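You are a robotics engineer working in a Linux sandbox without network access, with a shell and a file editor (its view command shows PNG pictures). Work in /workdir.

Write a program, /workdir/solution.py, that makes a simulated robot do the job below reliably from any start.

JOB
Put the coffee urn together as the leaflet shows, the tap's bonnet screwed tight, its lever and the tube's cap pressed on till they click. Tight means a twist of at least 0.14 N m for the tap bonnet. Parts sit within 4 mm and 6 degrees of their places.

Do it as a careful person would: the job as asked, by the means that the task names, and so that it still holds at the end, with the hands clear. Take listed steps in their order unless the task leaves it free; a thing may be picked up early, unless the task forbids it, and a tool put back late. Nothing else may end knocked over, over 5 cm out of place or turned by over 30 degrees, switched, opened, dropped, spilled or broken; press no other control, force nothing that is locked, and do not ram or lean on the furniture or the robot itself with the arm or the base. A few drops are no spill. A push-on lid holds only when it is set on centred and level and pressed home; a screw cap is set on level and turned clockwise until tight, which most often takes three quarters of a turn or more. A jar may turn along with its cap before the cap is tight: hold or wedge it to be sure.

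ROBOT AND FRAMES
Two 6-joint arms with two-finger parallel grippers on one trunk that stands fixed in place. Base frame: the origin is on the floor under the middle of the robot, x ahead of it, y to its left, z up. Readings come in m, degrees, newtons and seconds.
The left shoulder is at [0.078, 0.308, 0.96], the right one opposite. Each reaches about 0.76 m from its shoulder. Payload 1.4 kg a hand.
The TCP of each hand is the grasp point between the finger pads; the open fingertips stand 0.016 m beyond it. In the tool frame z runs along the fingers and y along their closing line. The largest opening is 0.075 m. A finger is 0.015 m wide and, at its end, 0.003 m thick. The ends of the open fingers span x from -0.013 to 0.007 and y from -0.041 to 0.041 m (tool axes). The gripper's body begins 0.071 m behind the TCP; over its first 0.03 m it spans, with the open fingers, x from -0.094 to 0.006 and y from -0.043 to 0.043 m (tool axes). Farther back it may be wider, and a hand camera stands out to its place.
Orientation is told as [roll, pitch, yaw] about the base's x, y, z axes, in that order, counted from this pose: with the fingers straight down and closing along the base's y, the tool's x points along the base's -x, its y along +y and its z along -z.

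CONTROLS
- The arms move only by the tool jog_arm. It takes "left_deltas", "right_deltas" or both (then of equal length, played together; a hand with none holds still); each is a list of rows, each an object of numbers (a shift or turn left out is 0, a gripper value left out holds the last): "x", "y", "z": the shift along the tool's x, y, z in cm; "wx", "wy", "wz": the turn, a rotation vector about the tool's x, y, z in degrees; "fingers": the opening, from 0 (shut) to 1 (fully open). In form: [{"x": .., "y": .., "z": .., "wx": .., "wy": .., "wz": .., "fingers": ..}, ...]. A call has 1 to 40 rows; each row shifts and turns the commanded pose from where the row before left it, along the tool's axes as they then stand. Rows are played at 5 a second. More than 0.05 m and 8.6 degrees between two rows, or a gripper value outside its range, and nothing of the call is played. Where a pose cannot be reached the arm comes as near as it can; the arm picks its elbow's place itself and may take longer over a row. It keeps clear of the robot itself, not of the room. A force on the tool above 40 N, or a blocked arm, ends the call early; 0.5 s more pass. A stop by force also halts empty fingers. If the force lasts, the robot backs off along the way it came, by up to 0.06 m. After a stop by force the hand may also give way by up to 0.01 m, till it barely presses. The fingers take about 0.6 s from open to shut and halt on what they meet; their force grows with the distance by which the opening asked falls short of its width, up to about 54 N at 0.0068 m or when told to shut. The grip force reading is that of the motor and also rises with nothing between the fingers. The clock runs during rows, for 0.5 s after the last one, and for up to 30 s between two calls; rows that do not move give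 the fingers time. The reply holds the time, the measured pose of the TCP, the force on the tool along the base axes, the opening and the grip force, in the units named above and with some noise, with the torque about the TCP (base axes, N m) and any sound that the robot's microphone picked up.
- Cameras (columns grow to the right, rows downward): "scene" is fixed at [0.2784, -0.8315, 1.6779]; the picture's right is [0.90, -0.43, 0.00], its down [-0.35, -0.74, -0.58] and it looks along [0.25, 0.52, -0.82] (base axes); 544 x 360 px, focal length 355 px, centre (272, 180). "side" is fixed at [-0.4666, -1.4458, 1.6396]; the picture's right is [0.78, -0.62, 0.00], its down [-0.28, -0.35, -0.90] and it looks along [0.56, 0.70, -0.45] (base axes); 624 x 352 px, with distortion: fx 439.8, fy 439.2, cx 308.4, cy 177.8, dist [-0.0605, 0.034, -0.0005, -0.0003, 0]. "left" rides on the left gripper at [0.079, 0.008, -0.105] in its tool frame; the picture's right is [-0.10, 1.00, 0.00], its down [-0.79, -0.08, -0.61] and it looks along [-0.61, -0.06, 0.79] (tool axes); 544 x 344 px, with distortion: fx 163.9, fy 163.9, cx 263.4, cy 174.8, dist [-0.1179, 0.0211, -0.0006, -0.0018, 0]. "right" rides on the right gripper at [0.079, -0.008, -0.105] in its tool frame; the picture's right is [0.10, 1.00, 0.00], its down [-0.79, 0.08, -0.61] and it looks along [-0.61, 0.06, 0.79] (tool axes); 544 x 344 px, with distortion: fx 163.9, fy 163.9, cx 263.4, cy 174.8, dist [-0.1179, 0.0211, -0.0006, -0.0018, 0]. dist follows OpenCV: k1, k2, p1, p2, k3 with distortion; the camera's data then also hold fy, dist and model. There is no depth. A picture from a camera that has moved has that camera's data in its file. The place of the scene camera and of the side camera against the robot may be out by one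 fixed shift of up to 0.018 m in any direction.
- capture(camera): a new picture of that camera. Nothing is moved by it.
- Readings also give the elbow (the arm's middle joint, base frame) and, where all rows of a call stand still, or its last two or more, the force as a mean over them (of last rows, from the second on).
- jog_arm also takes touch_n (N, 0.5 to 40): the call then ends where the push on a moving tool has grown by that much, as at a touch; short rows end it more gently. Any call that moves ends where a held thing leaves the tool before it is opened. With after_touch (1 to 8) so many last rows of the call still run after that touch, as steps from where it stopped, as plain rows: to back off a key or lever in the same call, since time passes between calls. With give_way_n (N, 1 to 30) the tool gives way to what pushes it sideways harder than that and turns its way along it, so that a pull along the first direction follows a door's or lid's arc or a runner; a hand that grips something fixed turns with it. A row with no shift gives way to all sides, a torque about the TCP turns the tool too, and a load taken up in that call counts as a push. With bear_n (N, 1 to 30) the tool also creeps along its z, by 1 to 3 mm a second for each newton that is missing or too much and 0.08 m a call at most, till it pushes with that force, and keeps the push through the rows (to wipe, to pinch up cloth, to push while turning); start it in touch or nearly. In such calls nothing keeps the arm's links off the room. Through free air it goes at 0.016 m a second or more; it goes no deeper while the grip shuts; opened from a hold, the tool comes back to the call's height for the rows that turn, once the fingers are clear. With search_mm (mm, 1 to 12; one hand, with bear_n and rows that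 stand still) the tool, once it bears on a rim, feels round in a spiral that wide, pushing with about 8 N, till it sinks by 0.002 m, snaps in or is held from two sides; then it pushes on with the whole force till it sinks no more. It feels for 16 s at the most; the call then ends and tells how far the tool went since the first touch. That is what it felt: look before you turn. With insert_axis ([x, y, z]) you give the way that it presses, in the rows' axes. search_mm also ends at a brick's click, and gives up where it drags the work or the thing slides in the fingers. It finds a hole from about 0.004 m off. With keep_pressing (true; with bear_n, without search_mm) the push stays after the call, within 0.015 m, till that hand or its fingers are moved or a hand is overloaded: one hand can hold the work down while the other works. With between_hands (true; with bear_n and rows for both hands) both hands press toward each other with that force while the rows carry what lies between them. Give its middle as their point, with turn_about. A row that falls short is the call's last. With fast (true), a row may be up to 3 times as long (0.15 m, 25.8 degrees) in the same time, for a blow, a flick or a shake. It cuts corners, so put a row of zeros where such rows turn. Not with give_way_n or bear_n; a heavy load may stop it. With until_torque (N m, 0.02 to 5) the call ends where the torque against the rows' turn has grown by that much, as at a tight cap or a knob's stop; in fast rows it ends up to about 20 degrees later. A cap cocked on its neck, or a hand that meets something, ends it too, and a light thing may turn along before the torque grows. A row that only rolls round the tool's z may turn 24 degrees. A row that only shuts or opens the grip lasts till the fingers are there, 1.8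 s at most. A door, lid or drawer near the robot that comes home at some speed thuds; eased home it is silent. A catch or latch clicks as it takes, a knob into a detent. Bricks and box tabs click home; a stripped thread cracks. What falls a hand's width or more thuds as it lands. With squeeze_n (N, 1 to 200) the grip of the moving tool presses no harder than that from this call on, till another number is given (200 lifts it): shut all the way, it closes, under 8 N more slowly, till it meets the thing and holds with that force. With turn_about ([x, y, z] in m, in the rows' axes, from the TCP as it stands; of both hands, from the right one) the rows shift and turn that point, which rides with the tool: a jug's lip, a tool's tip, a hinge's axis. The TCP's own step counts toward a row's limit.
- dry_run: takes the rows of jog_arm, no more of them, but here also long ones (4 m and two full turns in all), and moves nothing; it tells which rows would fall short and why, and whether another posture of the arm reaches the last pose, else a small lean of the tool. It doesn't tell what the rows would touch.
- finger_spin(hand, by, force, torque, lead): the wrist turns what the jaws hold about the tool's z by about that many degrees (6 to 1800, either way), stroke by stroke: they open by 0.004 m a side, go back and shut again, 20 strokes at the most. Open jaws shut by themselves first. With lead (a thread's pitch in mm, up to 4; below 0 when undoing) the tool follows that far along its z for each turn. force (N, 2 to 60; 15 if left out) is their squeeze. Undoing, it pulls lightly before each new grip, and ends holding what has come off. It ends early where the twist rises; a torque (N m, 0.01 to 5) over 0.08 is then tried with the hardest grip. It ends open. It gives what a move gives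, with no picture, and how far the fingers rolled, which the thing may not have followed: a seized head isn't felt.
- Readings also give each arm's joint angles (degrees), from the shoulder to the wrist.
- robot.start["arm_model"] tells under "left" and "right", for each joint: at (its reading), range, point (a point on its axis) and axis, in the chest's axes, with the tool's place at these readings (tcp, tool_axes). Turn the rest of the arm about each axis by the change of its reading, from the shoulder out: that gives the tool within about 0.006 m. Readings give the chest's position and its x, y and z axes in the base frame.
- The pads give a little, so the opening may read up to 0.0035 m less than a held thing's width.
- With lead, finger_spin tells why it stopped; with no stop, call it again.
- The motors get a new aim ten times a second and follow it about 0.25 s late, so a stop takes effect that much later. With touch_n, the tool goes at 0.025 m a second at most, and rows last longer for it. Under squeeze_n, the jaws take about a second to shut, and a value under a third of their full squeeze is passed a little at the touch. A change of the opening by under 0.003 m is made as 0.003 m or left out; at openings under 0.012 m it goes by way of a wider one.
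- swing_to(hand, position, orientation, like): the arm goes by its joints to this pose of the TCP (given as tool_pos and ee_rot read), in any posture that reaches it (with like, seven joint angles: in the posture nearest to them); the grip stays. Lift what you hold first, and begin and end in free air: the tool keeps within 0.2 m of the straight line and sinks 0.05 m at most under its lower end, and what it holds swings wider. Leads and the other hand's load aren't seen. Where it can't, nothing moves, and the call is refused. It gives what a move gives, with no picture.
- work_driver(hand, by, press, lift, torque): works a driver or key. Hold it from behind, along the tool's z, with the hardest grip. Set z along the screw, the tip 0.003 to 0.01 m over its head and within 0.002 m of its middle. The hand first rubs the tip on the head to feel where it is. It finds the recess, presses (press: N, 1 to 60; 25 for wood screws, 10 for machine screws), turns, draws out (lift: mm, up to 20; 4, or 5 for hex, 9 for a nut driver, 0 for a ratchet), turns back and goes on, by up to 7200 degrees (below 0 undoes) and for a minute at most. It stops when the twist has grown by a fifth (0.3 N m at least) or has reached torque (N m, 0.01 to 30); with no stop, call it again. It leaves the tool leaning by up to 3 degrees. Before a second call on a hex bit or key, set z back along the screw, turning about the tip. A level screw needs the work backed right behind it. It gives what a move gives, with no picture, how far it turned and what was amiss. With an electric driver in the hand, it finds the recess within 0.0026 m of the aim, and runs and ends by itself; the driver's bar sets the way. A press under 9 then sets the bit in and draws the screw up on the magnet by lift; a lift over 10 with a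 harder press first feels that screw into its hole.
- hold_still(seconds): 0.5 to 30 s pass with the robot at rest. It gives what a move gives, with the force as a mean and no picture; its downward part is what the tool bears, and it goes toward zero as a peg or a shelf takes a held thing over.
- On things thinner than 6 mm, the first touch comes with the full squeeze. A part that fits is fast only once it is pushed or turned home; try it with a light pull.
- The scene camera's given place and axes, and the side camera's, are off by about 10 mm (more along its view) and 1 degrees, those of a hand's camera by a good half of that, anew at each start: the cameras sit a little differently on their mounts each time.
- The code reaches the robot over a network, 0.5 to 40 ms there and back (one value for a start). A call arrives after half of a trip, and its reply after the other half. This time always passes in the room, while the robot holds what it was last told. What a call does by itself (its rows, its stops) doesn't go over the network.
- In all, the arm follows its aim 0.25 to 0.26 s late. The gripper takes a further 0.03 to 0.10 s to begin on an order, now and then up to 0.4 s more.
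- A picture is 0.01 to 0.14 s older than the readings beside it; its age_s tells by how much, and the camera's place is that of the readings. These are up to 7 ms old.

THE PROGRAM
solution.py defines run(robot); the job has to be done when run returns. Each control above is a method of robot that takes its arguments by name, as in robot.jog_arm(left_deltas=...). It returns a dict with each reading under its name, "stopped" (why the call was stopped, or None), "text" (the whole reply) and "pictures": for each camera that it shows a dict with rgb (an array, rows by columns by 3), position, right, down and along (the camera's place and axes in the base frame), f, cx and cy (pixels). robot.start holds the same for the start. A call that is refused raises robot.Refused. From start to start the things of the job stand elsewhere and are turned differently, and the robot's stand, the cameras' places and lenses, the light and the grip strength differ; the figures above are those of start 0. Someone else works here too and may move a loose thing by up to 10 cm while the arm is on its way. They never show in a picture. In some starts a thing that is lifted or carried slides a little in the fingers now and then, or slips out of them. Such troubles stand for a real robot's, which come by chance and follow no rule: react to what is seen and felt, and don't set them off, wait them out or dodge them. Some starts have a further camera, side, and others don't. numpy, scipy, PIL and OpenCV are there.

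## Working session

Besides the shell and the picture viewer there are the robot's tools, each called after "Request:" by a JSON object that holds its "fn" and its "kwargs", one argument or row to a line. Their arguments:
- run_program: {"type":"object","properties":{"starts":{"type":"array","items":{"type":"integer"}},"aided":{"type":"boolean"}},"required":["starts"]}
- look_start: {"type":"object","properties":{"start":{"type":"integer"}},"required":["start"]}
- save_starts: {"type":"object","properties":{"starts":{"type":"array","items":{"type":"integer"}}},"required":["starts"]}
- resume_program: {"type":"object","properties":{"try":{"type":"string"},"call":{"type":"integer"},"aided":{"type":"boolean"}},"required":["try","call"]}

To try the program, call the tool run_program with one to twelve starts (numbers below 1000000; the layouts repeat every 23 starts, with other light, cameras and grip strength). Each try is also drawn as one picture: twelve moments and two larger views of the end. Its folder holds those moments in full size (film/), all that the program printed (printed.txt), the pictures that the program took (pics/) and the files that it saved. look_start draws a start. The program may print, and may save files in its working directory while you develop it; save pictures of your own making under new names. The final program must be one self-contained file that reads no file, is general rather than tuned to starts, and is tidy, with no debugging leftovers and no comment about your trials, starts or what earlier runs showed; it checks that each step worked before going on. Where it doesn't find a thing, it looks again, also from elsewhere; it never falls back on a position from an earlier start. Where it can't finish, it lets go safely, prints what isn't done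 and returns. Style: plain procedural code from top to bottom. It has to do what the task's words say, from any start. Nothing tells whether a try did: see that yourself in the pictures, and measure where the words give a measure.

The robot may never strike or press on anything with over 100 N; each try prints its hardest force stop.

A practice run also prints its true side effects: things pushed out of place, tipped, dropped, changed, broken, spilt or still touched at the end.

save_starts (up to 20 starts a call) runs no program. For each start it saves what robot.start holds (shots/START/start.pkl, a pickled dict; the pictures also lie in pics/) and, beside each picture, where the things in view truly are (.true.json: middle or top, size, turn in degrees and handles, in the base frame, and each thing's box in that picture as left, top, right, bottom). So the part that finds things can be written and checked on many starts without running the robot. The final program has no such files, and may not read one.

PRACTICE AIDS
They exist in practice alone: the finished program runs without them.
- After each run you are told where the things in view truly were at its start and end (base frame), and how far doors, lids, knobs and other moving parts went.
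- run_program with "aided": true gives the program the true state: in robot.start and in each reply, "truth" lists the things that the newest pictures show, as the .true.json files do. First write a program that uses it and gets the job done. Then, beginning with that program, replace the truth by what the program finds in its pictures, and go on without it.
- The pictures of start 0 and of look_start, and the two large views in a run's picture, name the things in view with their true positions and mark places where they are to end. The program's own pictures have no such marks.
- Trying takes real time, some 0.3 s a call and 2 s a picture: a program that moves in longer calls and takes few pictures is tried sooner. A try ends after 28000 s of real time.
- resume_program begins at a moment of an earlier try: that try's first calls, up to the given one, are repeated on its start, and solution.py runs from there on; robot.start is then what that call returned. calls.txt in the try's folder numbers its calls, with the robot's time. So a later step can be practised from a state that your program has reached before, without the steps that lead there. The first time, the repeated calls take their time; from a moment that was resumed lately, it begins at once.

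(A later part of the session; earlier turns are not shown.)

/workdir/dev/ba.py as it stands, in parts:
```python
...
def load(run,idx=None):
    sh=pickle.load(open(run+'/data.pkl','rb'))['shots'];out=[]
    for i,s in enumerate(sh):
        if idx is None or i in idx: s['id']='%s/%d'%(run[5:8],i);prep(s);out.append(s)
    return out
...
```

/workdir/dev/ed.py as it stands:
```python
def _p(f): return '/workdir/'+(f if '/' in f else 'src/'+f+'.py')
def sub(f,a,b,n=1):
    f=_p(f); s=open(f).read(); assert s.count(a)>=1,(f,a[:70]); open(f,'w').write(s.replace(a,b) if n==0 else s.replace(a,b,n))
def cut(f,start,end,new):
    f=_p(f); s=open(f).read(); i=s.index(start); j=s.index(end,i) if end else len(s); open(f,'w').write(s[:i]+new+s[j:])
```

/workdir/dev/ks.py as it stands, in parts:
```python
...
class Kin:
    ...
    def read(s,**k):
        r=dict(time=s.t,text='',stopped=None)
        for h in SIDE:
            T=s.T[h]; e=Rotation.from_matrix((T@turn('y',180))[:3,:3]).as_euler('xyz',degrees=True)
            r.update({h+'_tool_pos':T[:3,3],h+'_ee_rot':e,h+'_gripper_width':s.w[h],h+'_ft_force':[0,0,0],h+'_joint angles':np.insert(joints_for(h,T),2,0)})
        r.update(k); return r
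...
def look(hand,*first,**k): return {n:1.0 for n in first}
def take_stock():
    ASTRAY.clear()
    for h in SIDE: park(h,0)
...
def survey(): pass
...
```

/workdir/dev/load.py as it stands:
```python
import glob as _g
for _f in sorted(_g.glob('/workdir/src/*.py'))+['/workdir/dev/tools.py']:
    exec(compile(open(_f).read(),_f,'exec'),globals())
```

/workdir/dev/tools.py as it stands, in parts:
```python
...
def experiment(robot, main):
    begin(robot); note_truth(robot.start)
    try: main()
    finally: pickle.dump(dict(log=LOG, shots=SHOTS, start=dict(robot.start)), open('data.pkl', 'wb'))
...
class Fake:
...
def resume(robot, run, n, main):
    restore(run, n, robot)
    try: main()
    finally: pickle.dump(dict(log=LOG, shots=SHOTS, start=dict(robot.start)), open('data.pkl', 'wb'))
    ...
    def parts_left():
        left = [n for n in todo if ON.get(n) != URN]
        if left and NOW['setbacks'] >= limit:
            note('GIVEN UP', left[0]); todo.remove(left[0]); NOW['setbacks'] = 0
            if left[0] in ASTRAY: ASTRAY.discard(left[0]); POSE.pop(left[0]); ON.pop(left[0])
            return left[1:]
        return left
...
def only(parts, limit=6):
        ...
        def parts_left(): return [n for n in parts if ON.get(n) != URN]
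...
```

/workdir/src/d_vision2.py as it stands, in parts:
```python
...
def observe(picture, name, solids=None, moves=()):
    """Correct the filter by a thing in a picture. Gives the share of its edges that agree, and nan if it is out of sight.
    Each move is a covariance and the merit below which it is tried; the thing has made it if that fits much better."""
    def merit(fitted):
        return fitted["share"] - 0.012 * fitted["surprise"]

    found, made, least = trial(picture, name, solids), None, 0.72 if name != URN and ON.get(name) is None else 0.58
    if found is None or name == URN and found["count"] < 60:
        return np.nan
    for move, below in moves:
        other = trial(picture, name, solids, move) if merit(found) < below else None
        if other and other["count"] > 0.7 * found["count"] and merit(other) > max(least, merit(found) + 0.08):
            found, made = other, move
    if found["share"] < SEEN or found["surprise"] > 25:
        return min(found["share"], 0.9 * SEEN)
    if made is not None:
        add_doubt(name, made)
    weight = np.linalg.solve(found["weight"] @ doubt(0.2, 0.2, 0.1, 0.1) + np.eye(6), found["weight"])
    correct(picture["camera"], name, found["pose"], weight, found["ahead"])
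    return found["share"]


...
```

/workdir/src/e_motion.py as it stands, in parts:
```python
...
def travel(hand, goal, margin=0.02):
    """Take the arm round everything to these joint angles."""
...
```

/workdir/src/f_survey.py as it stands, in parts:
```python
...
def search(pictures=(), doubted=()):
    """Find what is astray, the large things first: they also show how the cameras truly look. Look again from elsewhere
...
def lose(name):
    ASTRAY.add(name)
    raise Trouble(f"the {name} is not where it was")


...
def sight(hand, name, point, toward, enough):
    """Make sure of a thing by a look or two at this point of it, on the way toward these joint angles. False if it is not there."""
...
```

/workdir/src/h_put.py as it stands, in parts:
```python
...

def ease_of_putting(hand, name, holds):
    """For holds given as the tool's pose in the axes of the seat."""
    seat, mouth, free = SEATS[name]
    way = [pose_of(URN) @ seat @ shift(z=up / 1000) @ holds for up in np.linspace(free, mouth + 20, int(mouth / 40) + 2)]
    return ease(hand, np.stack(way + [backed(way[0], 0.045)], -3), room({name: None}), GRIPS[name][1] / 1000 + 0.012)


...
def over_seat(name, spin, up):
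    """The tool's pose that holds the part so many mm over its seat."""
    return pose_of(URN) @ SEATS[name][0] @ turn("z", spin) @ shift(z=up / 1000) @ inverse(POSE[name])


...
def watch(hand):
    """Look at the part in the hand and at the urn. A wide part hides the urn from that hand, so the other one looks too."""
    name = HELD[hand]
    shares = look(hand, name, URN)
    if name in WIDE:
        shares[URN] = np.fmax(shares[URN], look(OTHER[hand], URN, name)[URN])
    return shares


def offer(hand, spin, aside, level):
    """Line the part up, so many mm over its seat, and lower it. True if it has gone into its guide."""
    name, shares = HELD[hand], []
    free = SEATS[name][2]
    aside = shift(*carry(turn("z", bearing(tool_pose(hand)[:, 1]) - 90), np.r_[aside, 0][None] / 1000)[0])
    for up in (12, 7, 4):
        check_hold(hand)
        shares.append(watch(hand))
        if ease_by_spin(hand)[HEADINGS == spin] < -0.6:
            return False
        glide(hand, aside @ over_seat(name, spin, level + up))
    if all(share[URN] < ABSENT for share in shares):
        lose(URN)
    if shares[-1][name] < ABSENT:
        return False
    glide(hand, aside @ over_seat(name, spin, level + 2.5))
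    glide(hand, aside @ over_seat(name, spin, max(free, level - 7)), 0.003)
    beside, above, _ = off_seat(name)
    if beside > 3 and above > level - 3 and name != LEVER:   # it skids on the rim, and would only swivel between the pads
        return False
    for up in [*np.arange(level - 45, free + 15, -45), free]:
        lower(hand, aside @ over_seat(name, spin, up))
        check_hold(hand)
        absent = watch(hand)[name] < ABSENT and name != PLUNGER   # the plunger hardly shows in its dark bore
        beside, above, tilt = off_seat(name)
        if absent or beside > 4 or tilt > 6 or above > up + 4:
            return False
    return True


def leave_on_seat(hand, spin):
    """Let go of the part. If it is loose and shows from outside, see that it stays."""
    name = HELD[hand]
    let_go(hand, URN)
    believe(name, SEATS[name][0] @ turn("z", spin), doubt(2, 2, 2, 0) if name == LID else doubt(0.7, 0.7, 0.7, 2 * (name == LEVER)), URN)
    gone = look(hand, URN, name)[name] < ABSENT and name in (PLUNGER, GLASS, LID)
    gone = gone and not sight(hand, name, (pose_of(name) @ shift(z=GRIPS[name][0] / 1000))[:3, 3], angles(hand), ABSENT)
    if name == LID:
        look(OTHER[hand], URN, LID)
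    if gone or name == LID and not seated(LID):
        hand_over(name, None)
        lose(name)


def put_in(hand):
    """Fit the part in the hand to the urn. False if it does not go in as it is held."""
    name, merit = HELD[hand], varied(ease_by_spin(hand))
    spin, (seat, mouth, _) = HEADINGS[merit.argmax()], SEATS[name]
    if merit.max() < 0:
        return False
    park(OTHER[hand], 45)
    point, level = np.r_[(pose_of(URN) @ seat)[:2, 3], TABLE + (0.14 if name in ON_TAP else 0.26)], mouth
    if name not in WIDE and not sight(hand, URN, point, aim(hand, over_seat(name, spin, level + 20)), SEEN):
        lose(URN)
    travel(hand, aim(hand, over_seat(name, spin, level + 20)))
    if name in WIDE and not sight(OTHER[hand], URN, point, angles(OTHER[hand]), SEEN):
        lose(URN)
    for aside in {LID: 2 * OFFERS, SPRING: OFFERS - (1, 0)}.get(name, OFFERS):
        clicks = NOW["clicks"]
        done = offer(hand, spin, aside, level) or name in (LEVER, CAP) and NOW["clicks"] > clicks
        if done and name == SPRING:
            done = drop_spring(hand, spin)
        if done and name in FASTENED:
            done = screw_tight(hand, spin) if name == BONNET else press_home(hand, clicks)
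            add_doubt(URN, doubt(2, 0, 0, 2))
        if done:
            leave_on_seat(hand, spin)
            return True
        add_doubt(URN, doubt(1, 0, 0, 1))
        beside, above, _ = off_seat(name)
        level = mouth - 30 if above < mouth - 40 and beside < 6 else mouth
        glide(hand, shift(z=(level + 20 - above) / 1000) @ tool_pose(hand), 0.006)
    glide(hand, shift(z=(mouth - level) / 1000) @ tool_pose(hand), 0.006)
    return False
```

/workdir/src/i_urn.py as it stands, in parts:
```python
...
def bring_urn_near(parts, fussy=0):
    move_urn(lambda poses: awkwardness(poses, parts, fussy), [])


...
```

```bash
cd /workdir && sed -n 96,198p dev/tools.py | cut -c1-330; sed -n 150,256p src/d_vision.py
```

```text
_look = look
def look(hand, *first, **k):
    VERB['fit'].clear(); r = _look(hand, *first, **k)
    os.makedirs('dbg', exist_ok=True); p = VERB['pic']
    cv2.imwrite('dbg/%04d.png' % ncall(), np.vstack([draw(p), cv2.resize(np.clip((p['rgb'] / 255.) ** .75 * 255, 0, 255).astype(np.uint8), None, fx=2, fy=2, interpolation=cv2.INTER_CUBIC)])[..., ::-1])
    extra = ''
    if URN in TRUTH and 'truth' in NOW['reading'] and TRUTH[URN].get('tilt'): extra = 'URN TILT %s' % TRUTH[URN]['tilt']
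    if hand in HELD and HELD[hand] in TRUTH and 'truth' in NOW['reading']:
        n = HELD[hand]; t = TRUTH[n]; P = pose_of(n); mid = carry(P, np.array([[0, 0, SKINS[n][:, 2].max() / 2]]))[0]
        extra += '| held err %s tilt est %.1f true %s' % (np.round(1000 * (np.array(t['centre']) - mid), 1), np.degrees(np.arccos(min(1, P[2, 2]))), t.get('tilt'))
    note('look', hand, ' '.join(VERB['fit']), extra); return r
def checkpoint():
    pickle.dump(dict(NOW={a: b for a, b in NOW.items() if a not in ('robot', 'reading')}, POSE=POSE, ON=ON, BENT=BENT, HELD=HELD, TRUTH=TRUTH, ASTRAY=ASTRAY, DROPPED=DROPPED), open('ck%04d.pkl' % ncall(), 'wb'))
def restore(run, n, robot=None):
    d = pickle.load(open((glob.glob(f'/workdir/runs/{run}/ck{n:04d}.pkl') + sorted(glob.glob(f'/workdir/runs/{run}*/ck{n:04d}.pkl')))[0], 'rb')); VERB['base'] = n
    for a, b in d.items(): globals()[a].update(b)
    NOW.setdefault('setbacks', 0)
    if robot is not None:
        NOW['robot'] = robot; take_readings(robot.start); note_truth(robot.start)
def resume(robot, run, n, main):
    restore(run, n, robot)
    try: main()
    finally: pickle.dump(dict(log=LOG, shots=SHOTS, start=dict(robot.start)), open('data.pkl', 'wb'))
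import glob
def rel(name, to=None):
    "true place of a thing in the urn's true axes (mm)"
    t = TRUTH[name]; U = true_pose(TRUTH[URN]); c = carry(inverse(U), np.array([t['centre']]))[0]
    return '%s true in urn %s z %s tilt %s yaw %.0f' % (name, np.round(1000 * c[:2], 1), np.round(1000 * (np.array(t['foot_top_z']) - TABLE), 1), t.get('tilt'), wrap(t['yaw'] - TRUTH[URN]['yaw']))
def est(name):
    P = relative(URN, name)[0]; return '%s est in urn %s tilt %.1f' % (name, np.round(1000 * P[:3, 3], 1), np.degrees(np.arccos(min(1, P[2, 2]))))

# ---- step notes
def both(name):
    return (est(name) + ' | ' + rel(name)[len(name) + 1:]) if name in TRUTH and URN in TRUTH and name in POSE else (est(name) if name in POSE and URN in POSE else name)
def state(hand):
    r = NOW['reading']; heard = [l for l in r['text'].split('\n') if l.startswith('heard')]
    return 'F %s w %.1f %s %s' % (r.get(hand + '_ft_force'), 1000 * opening(hand), (r.get('stopped') or '')[:50], heard or '')
def wrap_note(fname, after):
    f = globals()[fname]
    def g(*a, **k):
        held = dict(HELD); r = f(*a, **k)
        try: after(held, r, *a, **k)
        except Exception as e: note('NOTE FAILED', fname, repr(e))
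        return r
    globals()[fname] = g
def urn_note():
    return 'urn est %s %.0f' % (POSE[URN][:2, 3], bearing(POSE[URN][:, 0])) + (' true %s %.0f tilt %s' % (true_pose(TRUTH[URN])[:2, 3], wrap(TRUTH[URN]['yaw'] - 90), TRUTH[URN].get('tilt')) if URN in TRUTH else '')
def report(trouble):
    import traceback
    checkpoint(); note('TROUBLE', str(trouble), [f.name for f in traceback.extract_tb(trouble.__traceback__) if f.name != 'g'][2:], [state(h) for h in SIDE],
                       [(n, TRUTH[n]['centre'], TRUTH[n].get('tilt'), TRUTH[n]['yaw']) for n in ASTRAY if n in TRUTH])
def attempt(step, *arguments):
    try: step(*arguments)
    except (Trouble, ValueError) as trouble:
        print('Setback:', trouble); report(trouble); return False
    return True
if not os.environ.get('KIN'):
    def glided(held, r, hand, goal, *a):
        import inspect
        if any(f.function == 'offer' for f in inspect.stack(0)):
            note('glided', '%.1f %.1f %.1f' % tuple(1000 * turn('z', 90 - bearing(tool_pose(hand)[:, 1]))[:3, :3] @ ((tool_pose(hand) - goal) @ POSE[HELD[hand]])[:3, 3]))
    wrap_note('glide', glided)
    wrap_note('take', lambda held, r, hand, name, hold: note('TAKEN', hand, 'pitch %.0f' % np.degrees(np.arccos(-hold[2, 2])), both(name), state(hand)))
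    wrap_note('lower', lambda held, r, hand, goal: note('lowered', 'left %.1f' % (1000 * (tool_pose(hand) - goal)[2, 3]), both(HELD[hand]) if hand in HELD else '', state(hand)))
    _lower = lower
    def lower(hand, goal):
        n = HELD.get(hand)
        if n in TRUTH and URN in TRUTH and 'truth' in NOW['reading'] and off_seat(n)[0] < 15:
            # the middle of the part against the seat's axis, in the hand's heading: estimated and true
            U = true_pose(TRUTH[URN]); back = turn('z', 90 - bearing(tool_pose(hand)[:, 1]))[:2, :2]
            axis = np.array(TRUTH[PLUNGER]['centre']) if n in ON_TAP[1:] else np.array(TRUTH[GLASS]['centre']) if n == CAP else (U @ SEATS[n][0])[:3, 3]
            mid = carry(pose_of(n), np.array([[0, 0, SKINS[n][:, 2].max() / 2]]))[0]
            note('aligned', n, 'up %.0f' % off_seat(n)[1], 'est %.1f %.1f' % tuple(1000 * back @ (mid - (pose_of(URN) @ SEATS[n][0])[:3, 3])[:2]), 'true %.1f %.1f' % tuple(1000 * back @ (np.array(TRUTH[n]['centre']) - axis)[:2]), 'tilt', TRUTH[n].get('tilt'), 'pitch %.0f' % np.degrees(np.arccos(-tool_pose(hand)[2, 2])))
        _lower(hand, goal)
    wrap_note('let_go', lambda held, r, hand, carrier: note('LET GO', both(held[hand])))
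    wrap_note('seated', lambda held, r, name: note('SEATED', r, np.round(off_seat(name), 1), both(name)))
    wrap_note('haul', lambda held, r, hand, hold, width, path: note('HAULED', hand, width, 'planned', path[-1][:2, 3], '%.0f' % bearing(path[-1][:, 0]), urn_note()))
    wrap_note('press_home', lambda held, r, hand, *a: note('pressed', r, both(HELD[hand]), state(hand)))
    wrap_note('orbit', lambda held, r, hand, name, deg, *a, **k: note('orbit %.0f went %.0f' % (deg, r[0]), r[1], both(name), reading(hand, 'torque')) if deg < 0 else None)
    wrap_note('stroke_lid_near', lambda held, r: note('DRAWN', r, both(LID)))
    _find = find
    def find(name, pictures):
        old = pose_of(name) if name in POSE else None; _find(name, pictures)
        if 'table' in NOW: note('FIND', name, None if old is None else old[:2, 3], '->', (pose_of(name)[:3, 3], round(bearing(pose_of(name)[:, 0]))) if sure(name) else None, 'true', (true_pose(TRUTH[name])[:3, 3], round(bearing(true_pose(TRUTH[name])[:, 0])), TRUTH[name].get('tilt')) if name in TRUTH else '?')
    _settle = settle
    def settle(name, pose, pictures):
        r = _settle(name, pose, pictures); P = POSE[name]
        VERB.setdefault('cand', []).append('%.2f(%.3f %.3f %.3f t%.0f b%.0f)' % (r, *carry(P, np.array([[0, 0, SKINS[name][:, 2].max() / 2]]))[0], np.degrees(np.arccos(min(1, P[2, 2]))), bearing(P[:, 2]))); return r
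    _recover = recover
    def recover(name, pictures):
        checkpoint(); VERB['cand'] = []; t0 = time.time(); _recover(name, pictures); c = VERB['cand']; t = TRUTH.get(name)
        note('RECOVER', name, sure(name), c[-1] if sure(name) else '', 'others', sorted(set(c))[::-1][:3], 'true', t and (t['centre'], t.get('tilt'), t['yaw']), '%.0fs' % (time.time() - t0))
    wrap_note('put_in', lambda held, r, hand: checkpoint())
    wrap_note('bring_urn_near', lambda held, r, *a: checkpoint())
    wrap_note('survey', lambda held, r: (note('SURVEY', urn_note(), [n for n in SHAPES if n not in POSE]), checkpoint()))
def go_on():
    troubles = 0
    while parts_left() and troubles < 6:
        try: next_step()
        except Trouble as trouble: troubles += 1; report(trouble)
    note('END', parts_left())
    for n in SEATS: note('  final', both(n))
def replay(run, ck, n):
    points = np.concatenate([np.linspace(a, corners, 4).reshape(-1, 3) for a in corners[::len(corners) // 12 + 1]] + [corners])
    points = points[points[:, 2] > 0.3 * length(points)]
    if len(points):
        hull = cv2.convexHull(np.round(project(picture, points)).astype(np.int32))
        cv2.fillConvexPoly(clear, hull, 0)
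        cv2.polylines(clear, [hull], True, 0, 2 * grow)


def mask_the_hand(picture):
    """Blank out the picture's border and the camera's own gripper."""
    picture["clear"] = np.pad(np.full(np.subtract(picture["rgb"].shape[:2], 6), 255, np.uint8), 3)
    if ON[picture["camera"]] in SIDE:
        finger = np.array([(5, 0, 16), (-4, 0, 16), (5, 3, 16), (6, 16, -32), (6, 24, -50), (6, 24, -76), (-62, 0, -58), (6, 0, -70)])
        finger = finger + [0, 500 * picture["width"], 0]
        body = [(x, y, z) for x in (-94, 6) for y in (-46, 46) for z in (-60, -105)] + [(-15, y, -135) for y in (-30, 30)]
        for corners in (finger, finger * [1, -1, 1], np.array(body)):
            blank(picture, picture["clear"], carry(inverse(POSE[picture["camera"]]), corners / 1000), 2)


def prepare(camera, picture):
    """A picture, with all that is needed to read it now or later."""
    image = picture["rgb"].astype(np.float32)
    picture = dict(picture, camera=f"{camera} camera", angles={hand: angles(hand) for hand in SIDE}, width=opening(camera) if camera in SIDE else 0,
                   fine=cv2.GaussianBlur(image, (0, 0), 0.6), soft=cv2.GaussianBlur(image, (0, 0), 1.4))
    mask_the_hand(picture)
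    return picture


def photograph(camera):
    return prepare(camera, call("capture", camera=camera)["pictures"][camera])


def motion_in_picture(picture, pose, places):
    """The pixels of points on a thing, and how they move with small shifts and turns of the thing."""
    pixels = project(picture, carry(pose @ nudge(np.r_[np.zeros((1, 6)), 1e-5 * np.eye(6)]), places.astype(float)))
    return pixels[0], np.moveaxis(pixels[1:] - pixels[0], 0, -1) / 1e-5


def nearest_edges(picture, pixels, normals, cue, reach):
    """How far along each normal the edge lies (pixels), and its strength."""
    steps = np.arange(-reach - 1.5, reach + 1.6, 0.5)
    line = pixels[:, None] + steps[:, None] * normals[:, None]
    profile = sum(colours(picture["fine"], line + k * normals[:, None, ::-1] * [-1, 1]) for k in (-0.8, 0, 0.8)) / 3
    strength = contrast(profile[:, 2:] - profile[:, :-2], profile.mean((1, 2))[:, None], cue[:, None])
    peak = (strength[:, 1:-1] >= strength[:, 2:]) & (strength[:, 1:-1] > strength[:, :-2])
    merit = peak * np.clip(strength[:, 1:-1], 0, 0.25) ** 0.7 * np.exp(-0.5 * (steps[2:-2] / (0.8 * reach)) ** 2)
    best = merit.argmax(1)
    before, at, after = (strength[np.arange(len(best)), best + k] for k in range(3))
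    found = merit.max(1) > 0
    return found * (steps[2:-2][best] + 0.25 * (before - after) / np.minimum(before - 2 * at + after, -1e-9)), found * at


def fit(picture, name, expected, covariance, solids=None):
    """Fit the edges of a thing (or of a hand's fingers) to a picture, near its expected pose in the camera's axes.
    Gives the measured pose, its weight, the share of the edge points that agree and their number; None if too little shows."""
    if name in SIDE:
        samples = finger_edges(picture["width"])
        picture = dict(picture, clear=np.full_like(picture["clear"], 255))
    else:
        solids = solids or SHAPES[name]
        gap = min(length(carry(expected, np.array([s["at"][:3, 3] for s in solids]))))
        samples = edge_samples(solids, 2.5 * max(gap, 0.1) / picture["f"])
    prior = np.linalg.inv(covariance + doubt(0.01, 0.01, 0.001, 0.001))

    def showing(pose):
        keep = edge_scores(picture, samples, pose, 1)[1]
        keep = keep & unhidden(picture, name, samples, pose) if keep.any() else keep
        return {key: value[keep] for key, value in samples.items()}

    best, cloud, part = np.zeros(6), covariance, showing(expected)
    for round_ in range(6):
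        if len(part["cue"]) < 8:
            return None
        motion = motion_in_picture(picture, expected @ nudge(best), outline(part, expected)[0])[1]
        spread = np.sqrt(np.einsum("nij,jk,nik->n", motion, cloud, motion).mean())
        if spread < 1.0:
            break
        few = {key: value[::len(value) // 70 + 1] for key, value in part.items()}
        guesses = np.r_[[best], RANDOM.multivariate_normal(best, cloud * 1.5, int(np.clip(200 * spread, 300, 2500)), check_valid="ignore")]
        scores, shows, _ = edge_scores(picture, few, expected @ nudge(guesses), np.clip(spread / 2.5, 1.3, 4))
        order = np.argsort(-(scores * shows).mean(1) + 0.006 * np.einsum("ki,ij,kj->k", guesses, prior, guesses))
        elite = guesses[order[:15]]
        best, cloud = elite[0], 0.35 * (elite - elite[0]).T @ (elite - elite[0]) / 15 + 0.06 * cloud
        part = showing(expected @ nudge(best)) if round_ < 2 else part

    for reach in (3.5, 2.5, 2):
        pose = expected @ nudge(best)
        part = showing(pose)
        if len(part["cue"]) < 8:
            return None
        places, outward, _ = outline(part, pose)
        pixels, motion = motion_in_picture(picture, pose, places)
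        normals = unit(np.einsum("nij,nj->ni", motion[..., :3], part["along"]))[:, ::-1] * [-1, 1]
        normals *= np.sign(np.einsum("ni,nij,nj->n", normals, motion[..., :3], outward))[:, None]
        offset, strength = nearest_edges(picture, pixels, normals, part["cue"], reach)
        # The seventh unknown lets all edges lie a little too far out or in, as blur makes them.
        slope = np.c_[np.einsum("ni,nij->nj", normals, motion), np.ones(len(offset))]
        step, pull = np.zeros(7), np.diag([0.0] * 6 + [1 / 0.35 ** 2])
        for _ in range(4):
            weights = np.clip((strength - 0.025) / 0.08, 0, 1) / (1 + ((offset - slope @ step) / (reach / 3)) ** 2) / (0.25 + len(offset) / 100)
            normal = (slope.T * weights) @ slope + pull
            step = np.linalg.solve(normal + np.pad(prior, (0, 1)), (slope.T * weights) @ offset - np.r_[prior @ best, 0])
        best = apart(expected, pose @ nudge(step[:6]))
    weight = normal[:6, :6] - np.outer(normal[6, :6], normal[6, :6]) / normal[6, 6]
    loose = np.linalg.solve(normal + np.pad(prior, (0, 1)) * 1e-3, (slope.T * weights) @ (offset - slope @ step))
    agree = (np.abs(offset - slope @ step) < 1.0) & (strength > 0.035)
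    return dict(pose=expected @ nudge(best), ahead=loose[:6], weight=weight, share=agree.mean(), count=len(agree), surprise=best @ prior @ best)
```

```bash
cd /workdir && cat > solution.py <<'E'
exec(open('/workdir/dev/load.py').read())
def main():
    global OFFERS
    NOW.update({"urn is near": True, "setbacks": 0, "bare": []})
    survey(); take_stock(); bring_urn_near(parts_left())
    OFFERS = OFFERS - (5, 0)
    only([STEM], 1)()
def run(robot): experiment(robot, main)
E
```

```text
(no output)
```

Request:
{"fn": "run_program", "kwargs": {
  "starts": [172,168],
  "aided": true
}}

```text
start 172: the program ran to its end; ended at 286 s after 177 calls; force stops 0; side effects: none; picture: runs/078_start172/film.png
truly, at the start (base frame, m): coffee urn middle [0.664, -0.117, 0.87], turned -91.0 degrees; tap plunger middle [0.408, 0.284, 0.789], turned -55.0 degrees; tap spring middle [0.439, 0.239, 0.77], turned -55.0 degrees; sight tube middle [0.505, 0.145, 0.831], turned -55.0 degrees; pump stem middle [0.433, -0.268, 0.835], turned 22.0 degrees; coffee basket middle [0.676, -0.358, 0.775], turned -76.0 degrees; spreader plate middle [0.53, -0.596, 0.748], turned -168.0 degrees; urn lid middle [0.782, 0.186, 0.764], turned 118.0 degrees; tap bonnet middle [0.457, -0.077, 0.749], turned -73.0 degrees; tap lever middle [0.473, 0.191, 0.788], turned -55.0 degrees; tube cap middle [0.525, -0.451, 0.752], turned 10.0 degrees; tap parts board middle [0.456, 0.214, 0.756], turned -55.0 degrees
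truly, at the end (base frame, m): coffee urn middle [0.521, -0.068, 0.87], turned -110.0 degrees; tap plunger middle [0.408, 0.284, 0.789], turned -55.0 degrees; tap spring middle [0.439, 0.239, 0.77], turned -55.0 degrees; sight tube middle [0.505, 0.145, 0.831], turned -55.0 degrees; pump stem middle [0.56, -0.083, 0.885], turned 25.0 degrees; coffee basket middle [0.676, -0.358, 0.775], turned -76.0 degrees; spreader plate middle [0.53, -0.596, 0.748], turned -168.0 degrees; urn lid middle [0.782, 0.186, 0.764], turned 118.0 degrees; tap bonnet middle [0.528, -0.341, 0.749], turned -90.0 degrees; tap lever middle [0.473, 0.191, 0.788], turned -55.0 degrees; tube cap middle [0.525, -0.451, 0.752], turned 10.0 degrees; tap parts board middle [0.456, 0.214, 0.756], turned -55.0 degrees
left []

start 168: the program ran to its end; ended at 219 s after 153 calls; force stops 0; side effects: none; picture: runs/078_start168/film.png
truly, at the start (base frame, m): coffee urn middle [0.607, 0.006, 0.87], turned -87.0 degrees; tap plunger middle [0.405, 0.434, 0.789], turned -73.0 degrees; tap spring middle [0.421, 0.381, 0.77], turned -73.0 degrees; sight tube middle [0.454, 0.271, 0.831], turned -73.0 degrees; pump stem middle [0.516, -0.211, 0.835], turned 54.0 degrees; coffee basket middle [0.701, -0.264, 0.775], turned 140.0 degrees; spreader plate middle [0.556, -0.468, 0.748], turned 170.0 degrees; urn lid middle [0.63, 0.411, 0.764], turned -125.0 degrees; tap bonnet middle [0.534, 0.202, 0.749], turned 54.0 degrees; tap lever middle [0.438, 0.326, 0.788], turned -73.0 degrees; tube cap middle [0.399, 0.066, 0.752], turned -163.0 degrees; tap parts board middle [0.43, 0.352, 0.756], turned -73.0 degrees
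truly, at the end (base frame, m): coffee urn middle [0.501, 0.0, 0.87], turned -72.0 degrees; tap plunger middle [0.405, 0.434, 0.789], turned -73.0 degrees; tap spring middle [0.421, 0.381, 0.77], turned -73.0 degrees; sight tube middle [0.454, 0.271, 0.831], turned -73.0 degrees; pump stem middle [0.497, -0.305, 0.835], turned 44.0 degrees; coffee basket middle [0.701, -0.264, 0.775], turned 140.0 degrees; spreader plate middle [0.556, -0.468, 0.748], turned 170.0 degrees; urn lid middle [0.63, 0.411, 0.764], turned -125.0 degrees; tap bonnet middle [0.534, 0.202, 0.749], turned 54.0 degrees; tap lever middle [0.438, 0.326, 0.788], turned -73.0 degrees; tube cap middle [0.399, 0.066, 0.752], turned -163.0 degrees; tap parts board middle [0.43, 0.352, 0.756], turned -73.0 degrees
Setback: the pump stem did not go in
left ['pump stem']
```

```bash
cd /workdir && cat > dev/stm.sh <<'E'
#!/bin/bash
for f in /workdir/runs/$1*/notes.txt; do echo == $f; awk '/TAKEN.*stem/{p=1} p' $f | grep -v glided | sed -E 's/ (board|plunger|spring|lever|tube|bonnet|cap|basket|plate|lid) [0-9.]+\/[0-9]+\/[0-9]+//g; s/pump stem//; s/ est in urn//; s/true in urn //; s/ +/ /g; s/\[ /[/g; s/yaw.*//' | cut -c1-${W:-120}; done
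E
chmod +x dev/stm.sh; dev/stm.sh 078 | head -110
```

```text
== /workdir/runs/078_start168/notes.txt
74 138s TAKEN right pitch 45 [96.6 205.2 32.5] tilt 0.4 | [94.7 204.7] z [32. 223.] tilt 1 
76 144s look right stem 0.72/18/0 urn 0.78/184/1 | held err [-1.7 -3. 0.4] tilt est 0.3 true 0
78 145s look right urn 0.77/182/1 | held err [-1.5 -3.5 0. ] tilt est 0.4 true 1
80 147s look right urn 0.77/177/1 | held err [-1.8 -2.4 0.2] tilt est 0.4 true 1
83 150s aligned up 10 est -4.1 -0.9 true -3.8 1.0 tilt 0 pitch 45
85 153s lowered left 3.3 [-0.1 -0.2 55.4] tilt 0.9 | [1.7 -0.6] z [55. 246.] tilt 1 
86 153s look right urn 0.62/95/3 | held err [-1.2 -4.4 -0.9] tilt est 0.7 true 1
88 155s look right stem 0.67/12/0 urn 0.80/188/1 | held err [-1.3 -3.6 0.4] tilt est 0.3 true 0
90 156s look right urn 0.77/185/3 | held err [-1.6 -2.9 -0.2] tilt est 0.3 true 1
92 157s look right urn 0.76/181/2 | held err [-0.8 -3.9 0.7] tilt est 0.1 true 0
95 161s aligned up 11 est -4.0 -0.1 true -6.0 1.1 tilt 1 pitch 46
97 164s lowered left 8.4 [-8. -2.7 60.9] tilt 2.5 | [2.9 0. ] z [60. 253.] tilt 2 
98 164s look right urn 0.59/88/2 | held err [-7.6 -8. -0.3] tilt est 2.6 true 2
100 166s look right stem 0.75/8/1 urn 0.80/179/0 | held err [-7.9 -7.3 0. ] tilt est 1.9 true 3
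102 167s look right urn 0.78/182/3 | held err [-7.2 -6.5 1. ] tilt est 0.2 true 5
104 169s look right urn 0.78/175/1 | held err [-6.9 -7.1 0.6] tilt est 0.4 true 5
107 172s aligned up 11 est -2.2 -0.4 true -10.1 -0.1 tilt 4 pitch 46
109 175s lowered left 6.5 [-7.2 -1.9 58.9] tilt 2.1 | [5.5 1.3] z [58. 254.] tilt 5 
110 175s look right urn 0.60/95/6 | held err [-9.5 -10.9 -0.2] tilt est 2.1 true 5
112 177s look right urn 0.78/174/5 | held err [-10.6 -9.4 1.6] tilt est 1.9 true 9
114 178s look right urn 0.79/182/2 | held err [-10.7 -10. 1. ] tilt est 0.6 true 8
116 179s look right urn 0.76/176/0 | held err [-10.9 -9.6 0.6] tilt est 0.1 true 7
119 183s aligned up 11 est -3.7 1.5 true -14.1 0.9 tilt 7 pitch 45
122 187s lowered left 8.3 [-10.7 -2.8 60.8] tilt 2.6 | [7.4 0.7] z [57. 255.] tilt 7 
123 187s look right urn 0.57/89/1 !lid 0.53/15/0 | held err [-13.6 -12.1 -0.1] tilt est 2.4 true 7
125 189s look right stem 1.00/9/1 urn 0.79/177/2 | held err [-13.9 -12. 0.4] tilt est 2.1 true 8
127 190s look right urn~0.75 0.78/181/2 | held err [-14. -10.7 0.8] tilt est 0.2 true 10
129 191s look right urn 0.72/164/2 | held err [-13.9 -10.3 0.9] tilt est 0.2 true 10
132 195s aligned up 11 est -2.4 -1.6 true -17.8 -1.5 tilt 10 pitch 45
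134 197s lowered left 10.0 [2.4 1.9 62. ] tilt 0.2 | [18.1 4.6] z [58. 258.] tilt 10 
135 197s look right urn 0.76/95/2 | held err [-14.9 -11.5 0.9] tilt est 0.2 true 10
137 199s look right stem 0.92/13/0 urn 0.79/183/1 | held err [-14.5 -11.3 0.8] tilt est 0.1 true 10
139 200s look right urn 0.78/179/5 | held err [-14. -11. 0.5] tilt est 0.8 true 11
141 202s look right urn 0.79/173/2 | held err [-14.1 -11.8 0.1] tilt est 0.4 true 10
148 214s look right stem~0.35 0.88/104/8{fw 0.9 up -1.7 sw 10.1} urn 0.79/145/3 | held err [-3.3 -3. 1.1] tilt est 10.5 
150 216s lowered left 1.4 [139.1 286.8 -1. ] tilt 0.4 | [139.9 288.8] z [0. 190.] tilt 0 
152 219s LET GO [139.1 286.8 -1. ] tilt 0.4 | [139.9 288.8] z [0. 190.] tilt 0 
153 219s look right stem 0.87/89/0 urn 0.79/142/1 
153 219s TROUBLE the did not go in [] ['F [-0.2, 0.9, -0.4] w 14.5 ', 'F [-0.4, -0.9, -1.4] w 25.7 '] []
== /workdir/runs/078_start172/notes.txt
125 230s TAKEN right pitch 40 [57.5 220.3 33.5] tilt 0.5 | [57.3 220.6] z [33. 224.] tilt 1 
127 238s look right stem 0.78/54/2 urn 0.85/212/2 | held err [4.6 -2.3 -0.6] tilt est 0.3 true 2
129 239s look right stem 0.69/13/0 urn 0.79/198/1 | held err [5.3 -2.9 -0.8] tilt est 0.4 true 2
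131 241s look right stem 0.67/9/0 urn 0.81/192/1 | held err [4.7 -1.7 -0.8] tilt est 0.4 true 2
134 245s aligned up 12 est -3.2 1.2 true -6.3 0.4 tilt 2 pitch 40
136 247s lowered left 6.2 [-7.2 -6.8 58.5] tilt 2.5 | [1.9 1.4] z [58. 253.] tilt 4 
137 247s look right urn 0.82/158/8 | held err [-3.7 -3.4 -0.3] tilt est 2.9 true 4
139 250s look right urn 0.84/190/3 | held err [-3.1 -2.9 0.6] tilt est 2.3 true 9
141 251s look right stem 0.85/13/0 urn 0.83/199/1 | held err [-2.8 -3.4 -0.1] tilt est 0.9 true 8
143 253s look right urn 0.79/190/2 | held err [-2.3 -3.3 -0.1] tilt est 0.4 true 7
146 256s aligned up 12 est -4.8 0.6 true -13.6 -0.4 tilt 6 pitch 40
149 260s lowered left 5.8 [-4.9 -5.1 58.1] tilt 2.0 | [7.8 5.7] z [57. 256.] tilt 9 
150 260s look right urn 0.73/158/11 | held err [-9.8 -5.3 0.6] tilt est 2.6 true 9
152 263s look right urn 0.87/180/2 | held err [-8.1 -4.5 1.8] tilt est 3.9 true 14
154 264s look right stem 0.92/13/0 urn 0.82/199/3 | held err [-7.8 -4.3 1.3] tilt est 1.2 true 12
156 266s look right stem 1.00/9/0 urn 0.85/189/3 | held err [-7.9 -4.3 0.9] tilt est 0.2 true 11
159 269s aligned up 11 est -0.2 0.1 true -14.9 -2.3 tilt 10 pitch 40
161 272s lowered left 9.4 [0.5 0.8 61.5] tilt 0.3 | [13.7 10. ] z [58. 257.] tilt 11 
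162 272s look right urn 0.84/169/1 | held err [-9.4 -4.6 1.5] tilt est 0.3 true 11
164 274s look right stem~0.59 0.92/25/2{fw 1.0 up 0.4 sw 11.2} urn 0.84/213/0 | held err [6.3 -2. -0.8] tilt est 11.1 tr
166 276s look right urn 0.85/123/3 !lid 0.45/11/0 | held err [6. -2.2 -0.8] tilt est 0.8 true 1
168 277s look right urn 0.72/128/1 | held err [5.7 -3.1 -0.2] tilt est 0.1 true 0
171 281s aligned up 11 est -3.4 2.3 true -4.2 1.0 tilt 0 pitch 51
173 283s lowered left 1.4 [1. -0. 53.5] tilt 0.8 | [1.9 1.4] z [52. 244.] tilt 1 
174 283s look right !urn 0.68/44/1 | held err [6. -2.2 -0.3] tilt est 0.8 true 1
176 286s LET GO [0.6 -0.1 53.2] tilt 0.8 | [0.1 0.8] z [50. 240.] tilt 0 
177 286s look right urn 0.81/135/2 
```

```bash
cd /workdir && cp -r src dev/src_074 && cat > /tmp/e.py <<'E'
exec(open('/workdir/dev/ed.py').read())
sub('d_vision2','''name == URN and found["count"] < 60:''','''found["count"] < {URN: 60, STEM: 16}.get(name, 0):''')
sub('h_put','''def ease_of_putting(hand, name, holds):''','''def hover(name):
    """How far over its guide a part is first looked at (mm). Low down, the urn hides too much of the stem."""
    return 85 if name == STEM else 20


def ease_of_putting(hand, name, holds):''')
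sub('h_put','np.linspace(free, mouth + 20, ','np.linspace(free, mouth + hover(name), ')
sub('h_put','''A wide part hides the urn from that hand, so the other one looks too."""''','''An inner part and the urn hide each other, so the other hand looks too."""''')
sub('h_put','''    if name in WIDE:
        shares[URN]''','''    if name in INNER:
        shares[URN]''')
sub('h_put','''    if name not in WIDE and not sight(hand, URN, point, aim(hand, over_seat(name, spin, level + 20)), SEEN):
        lose(URN)
    travel(hand, aim(hand, over_seat(name, spin, level + 20)))
    if name in WIDE and''','''    if name not in WIDE and not sight(hand, URN, point, aim(hand, over_seat(name, spin, level + hover(name))), SEEN):
        lose(URN)
    travel(hand, aim(hand, over_seat(name, spin, level + hover(name))))
    if name in INNER and''')
sub('h_put','(level + 20 - above)','(level + hover(name) - above)')
sub('h_put','for up in (12, 7, 4):','for up in (hover(name) - 8, 7, 4):')
sub('h_put','''    if name == LID:
        look(OTHER[hand], URN, LID)''','''    if name in (STEM, LID):
        look(OTHER[hand], URN, name)''')
E
python3 /tmp/e.py; ls runs/078_start1{68,72} | grep ck; cat > solution.py <<'E'
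exec(open('/workdir/dev/load.py').read())
def run(robot):
    import os, re
    global OFFERS
    s = int(re.search(r'start(\d+)', os.getcwd())[1])
    OFFERS = np.array([(-8, 0), (8, 0), (0, 8), (-0.5, 0), (-2, 0)])
    ck = sorted(glob.glob('/workdir/runs/078_start%d/ck*' % s))[1]
    resume(robot, '078_start%d' % s, int(ck[-8:-4]), only([STEM], 1))
E
```

```text
ck0017.pkl
ck0059.pkl
ck0146.pkl
ck0153.pkl
ck0017.pkl
ck0110.pkl
ck0177.pkl
```

```bash
cd /workdir && cat solution.py | cut -c1-200 | head -40 && md5sum dev/cand_074.py && diff -r dev/src_074 src | cut -c1-200 | head -120; cat dev/stm.sh; cat dev/build.sh
```

```text
exec(open('/workdir/dev/load.py').read())
def run(robot):
    import os, re
    global OFFERS
    s = int(re.search(r'start(\d+)', os.getcwd())[1])
    OFFERS = np.array([(-8, 0), (8, 0), (0, 8), (-0.5, 0), (-2, 0)])
    ck = sorted(glob.glob('/workdir/runs/078_start%d/ck*' % s))[1]
    resume(robot, '078_start%d' % s, int(ck[-8:-4]), only([STEM], 1))
0a763dff7b35a7b0009d886c5d3d496d  dev/cand_074.py
diff -r dev/src_074/d_vision2.py src/d_vision2.py
27c27
<     if found is None or name == URN and found["count"] < 60:
---
>     if found is None or found["count"] < {URN: 60, STEM: 16}.get(name, 0):
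diff -r dev/src_074/h_put.py src/h_put.py
15a16,20
> def hover(name):
>     """How far over its guide a part is first looked at (mm). Low down, the urn hides too much of the stem."""
>     return 85 if name == STEM else 20
> 
> 
19c24
<     way = [pose_of(URN) @ seat @ shift(z=up / 1000) @ holds for up in np.linspace(free, mouth + 20, int(mouth / 40) + 2)]
---
>     way = [pose_of(URN) @ seat @ shift(z=up / 1000) @ holds for up in np.linspace(free, mouth + hover(name), int(mouth / 40) + 2)]
130c135
<     """Look at the part in the hand and at the urn. A wide part hides the urn from that hand, so the other one looks too."""
---
>     """Look at the part in the hand and at the urn. An inner part and the urn hide each other, so the other hand looks too."""
133c138
<     if name in WIDE:
---
>     if name in INNER:
143c148
<     for up in (12, 7, 4):
---
>     for up in (hover(name) - 8, 7, 4):
175,176c180,181
<     if name == LID:
<         look(OTHER[hand], URN, LID)
---
>     if name in (STEM, LID):
>         look(OTHER[hand], URN, name)
190c195
<     if name not in WIDE and not sight(hand, URN, point, aim(hand, over_seat(name, spin, level + 20)), SEEN):
---
>     if name not in WIDE and not sight(hand, URN, point, aim(hand, over_seat(name, spin, level + hover(name))), SEEN):
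192,193c197,198
<     travel(hand, aim(hand, over_seat(name, spin, level + 20)))
<     if name in WIDE and not sight(OTHER[hand], URN, point, angles(OTHER[hand]), SEEN):
---
>     travel(hand, aim(hand, over_seat(name, spin, level + hover(name))))
>     if name in INNER and not sight(OTHER[hand], URN, point, angles(OTHER[hand]), SEEN):
209c214
<         glide(hand, shift(z=(level + 20 - above) / 1000) @ tool_pose(hand), 0.006)
---
>         glide(hand, shift(z=(level + hover(name) - above) / 1000) @ tool_pose(hand), 0.006)
#!/bin/bash
for f in /workdir/runs/$1*/notes.txt; do echo == $f; awk '/TAKEN.*stem/{p=1} p' $f | grep -v glided | sed -E 's/ (board|plunger|spring|lever|tube|bonnet|cap|basket|plate|lid) [0-9.]+\/[0-9]+\/[0-9]+//g; s/pump stem//; s/ est in urn//; s/true in urn //; s/ +/ /g; s/\[ /[/g; s/yaw.*//' | cut -c1-${W:-120}; done
#!/bin/bash
cat /workdir/src/*.py > /workdir/solution.py; cd /workdir; python3 -c "import solution" && wc solution.py
```

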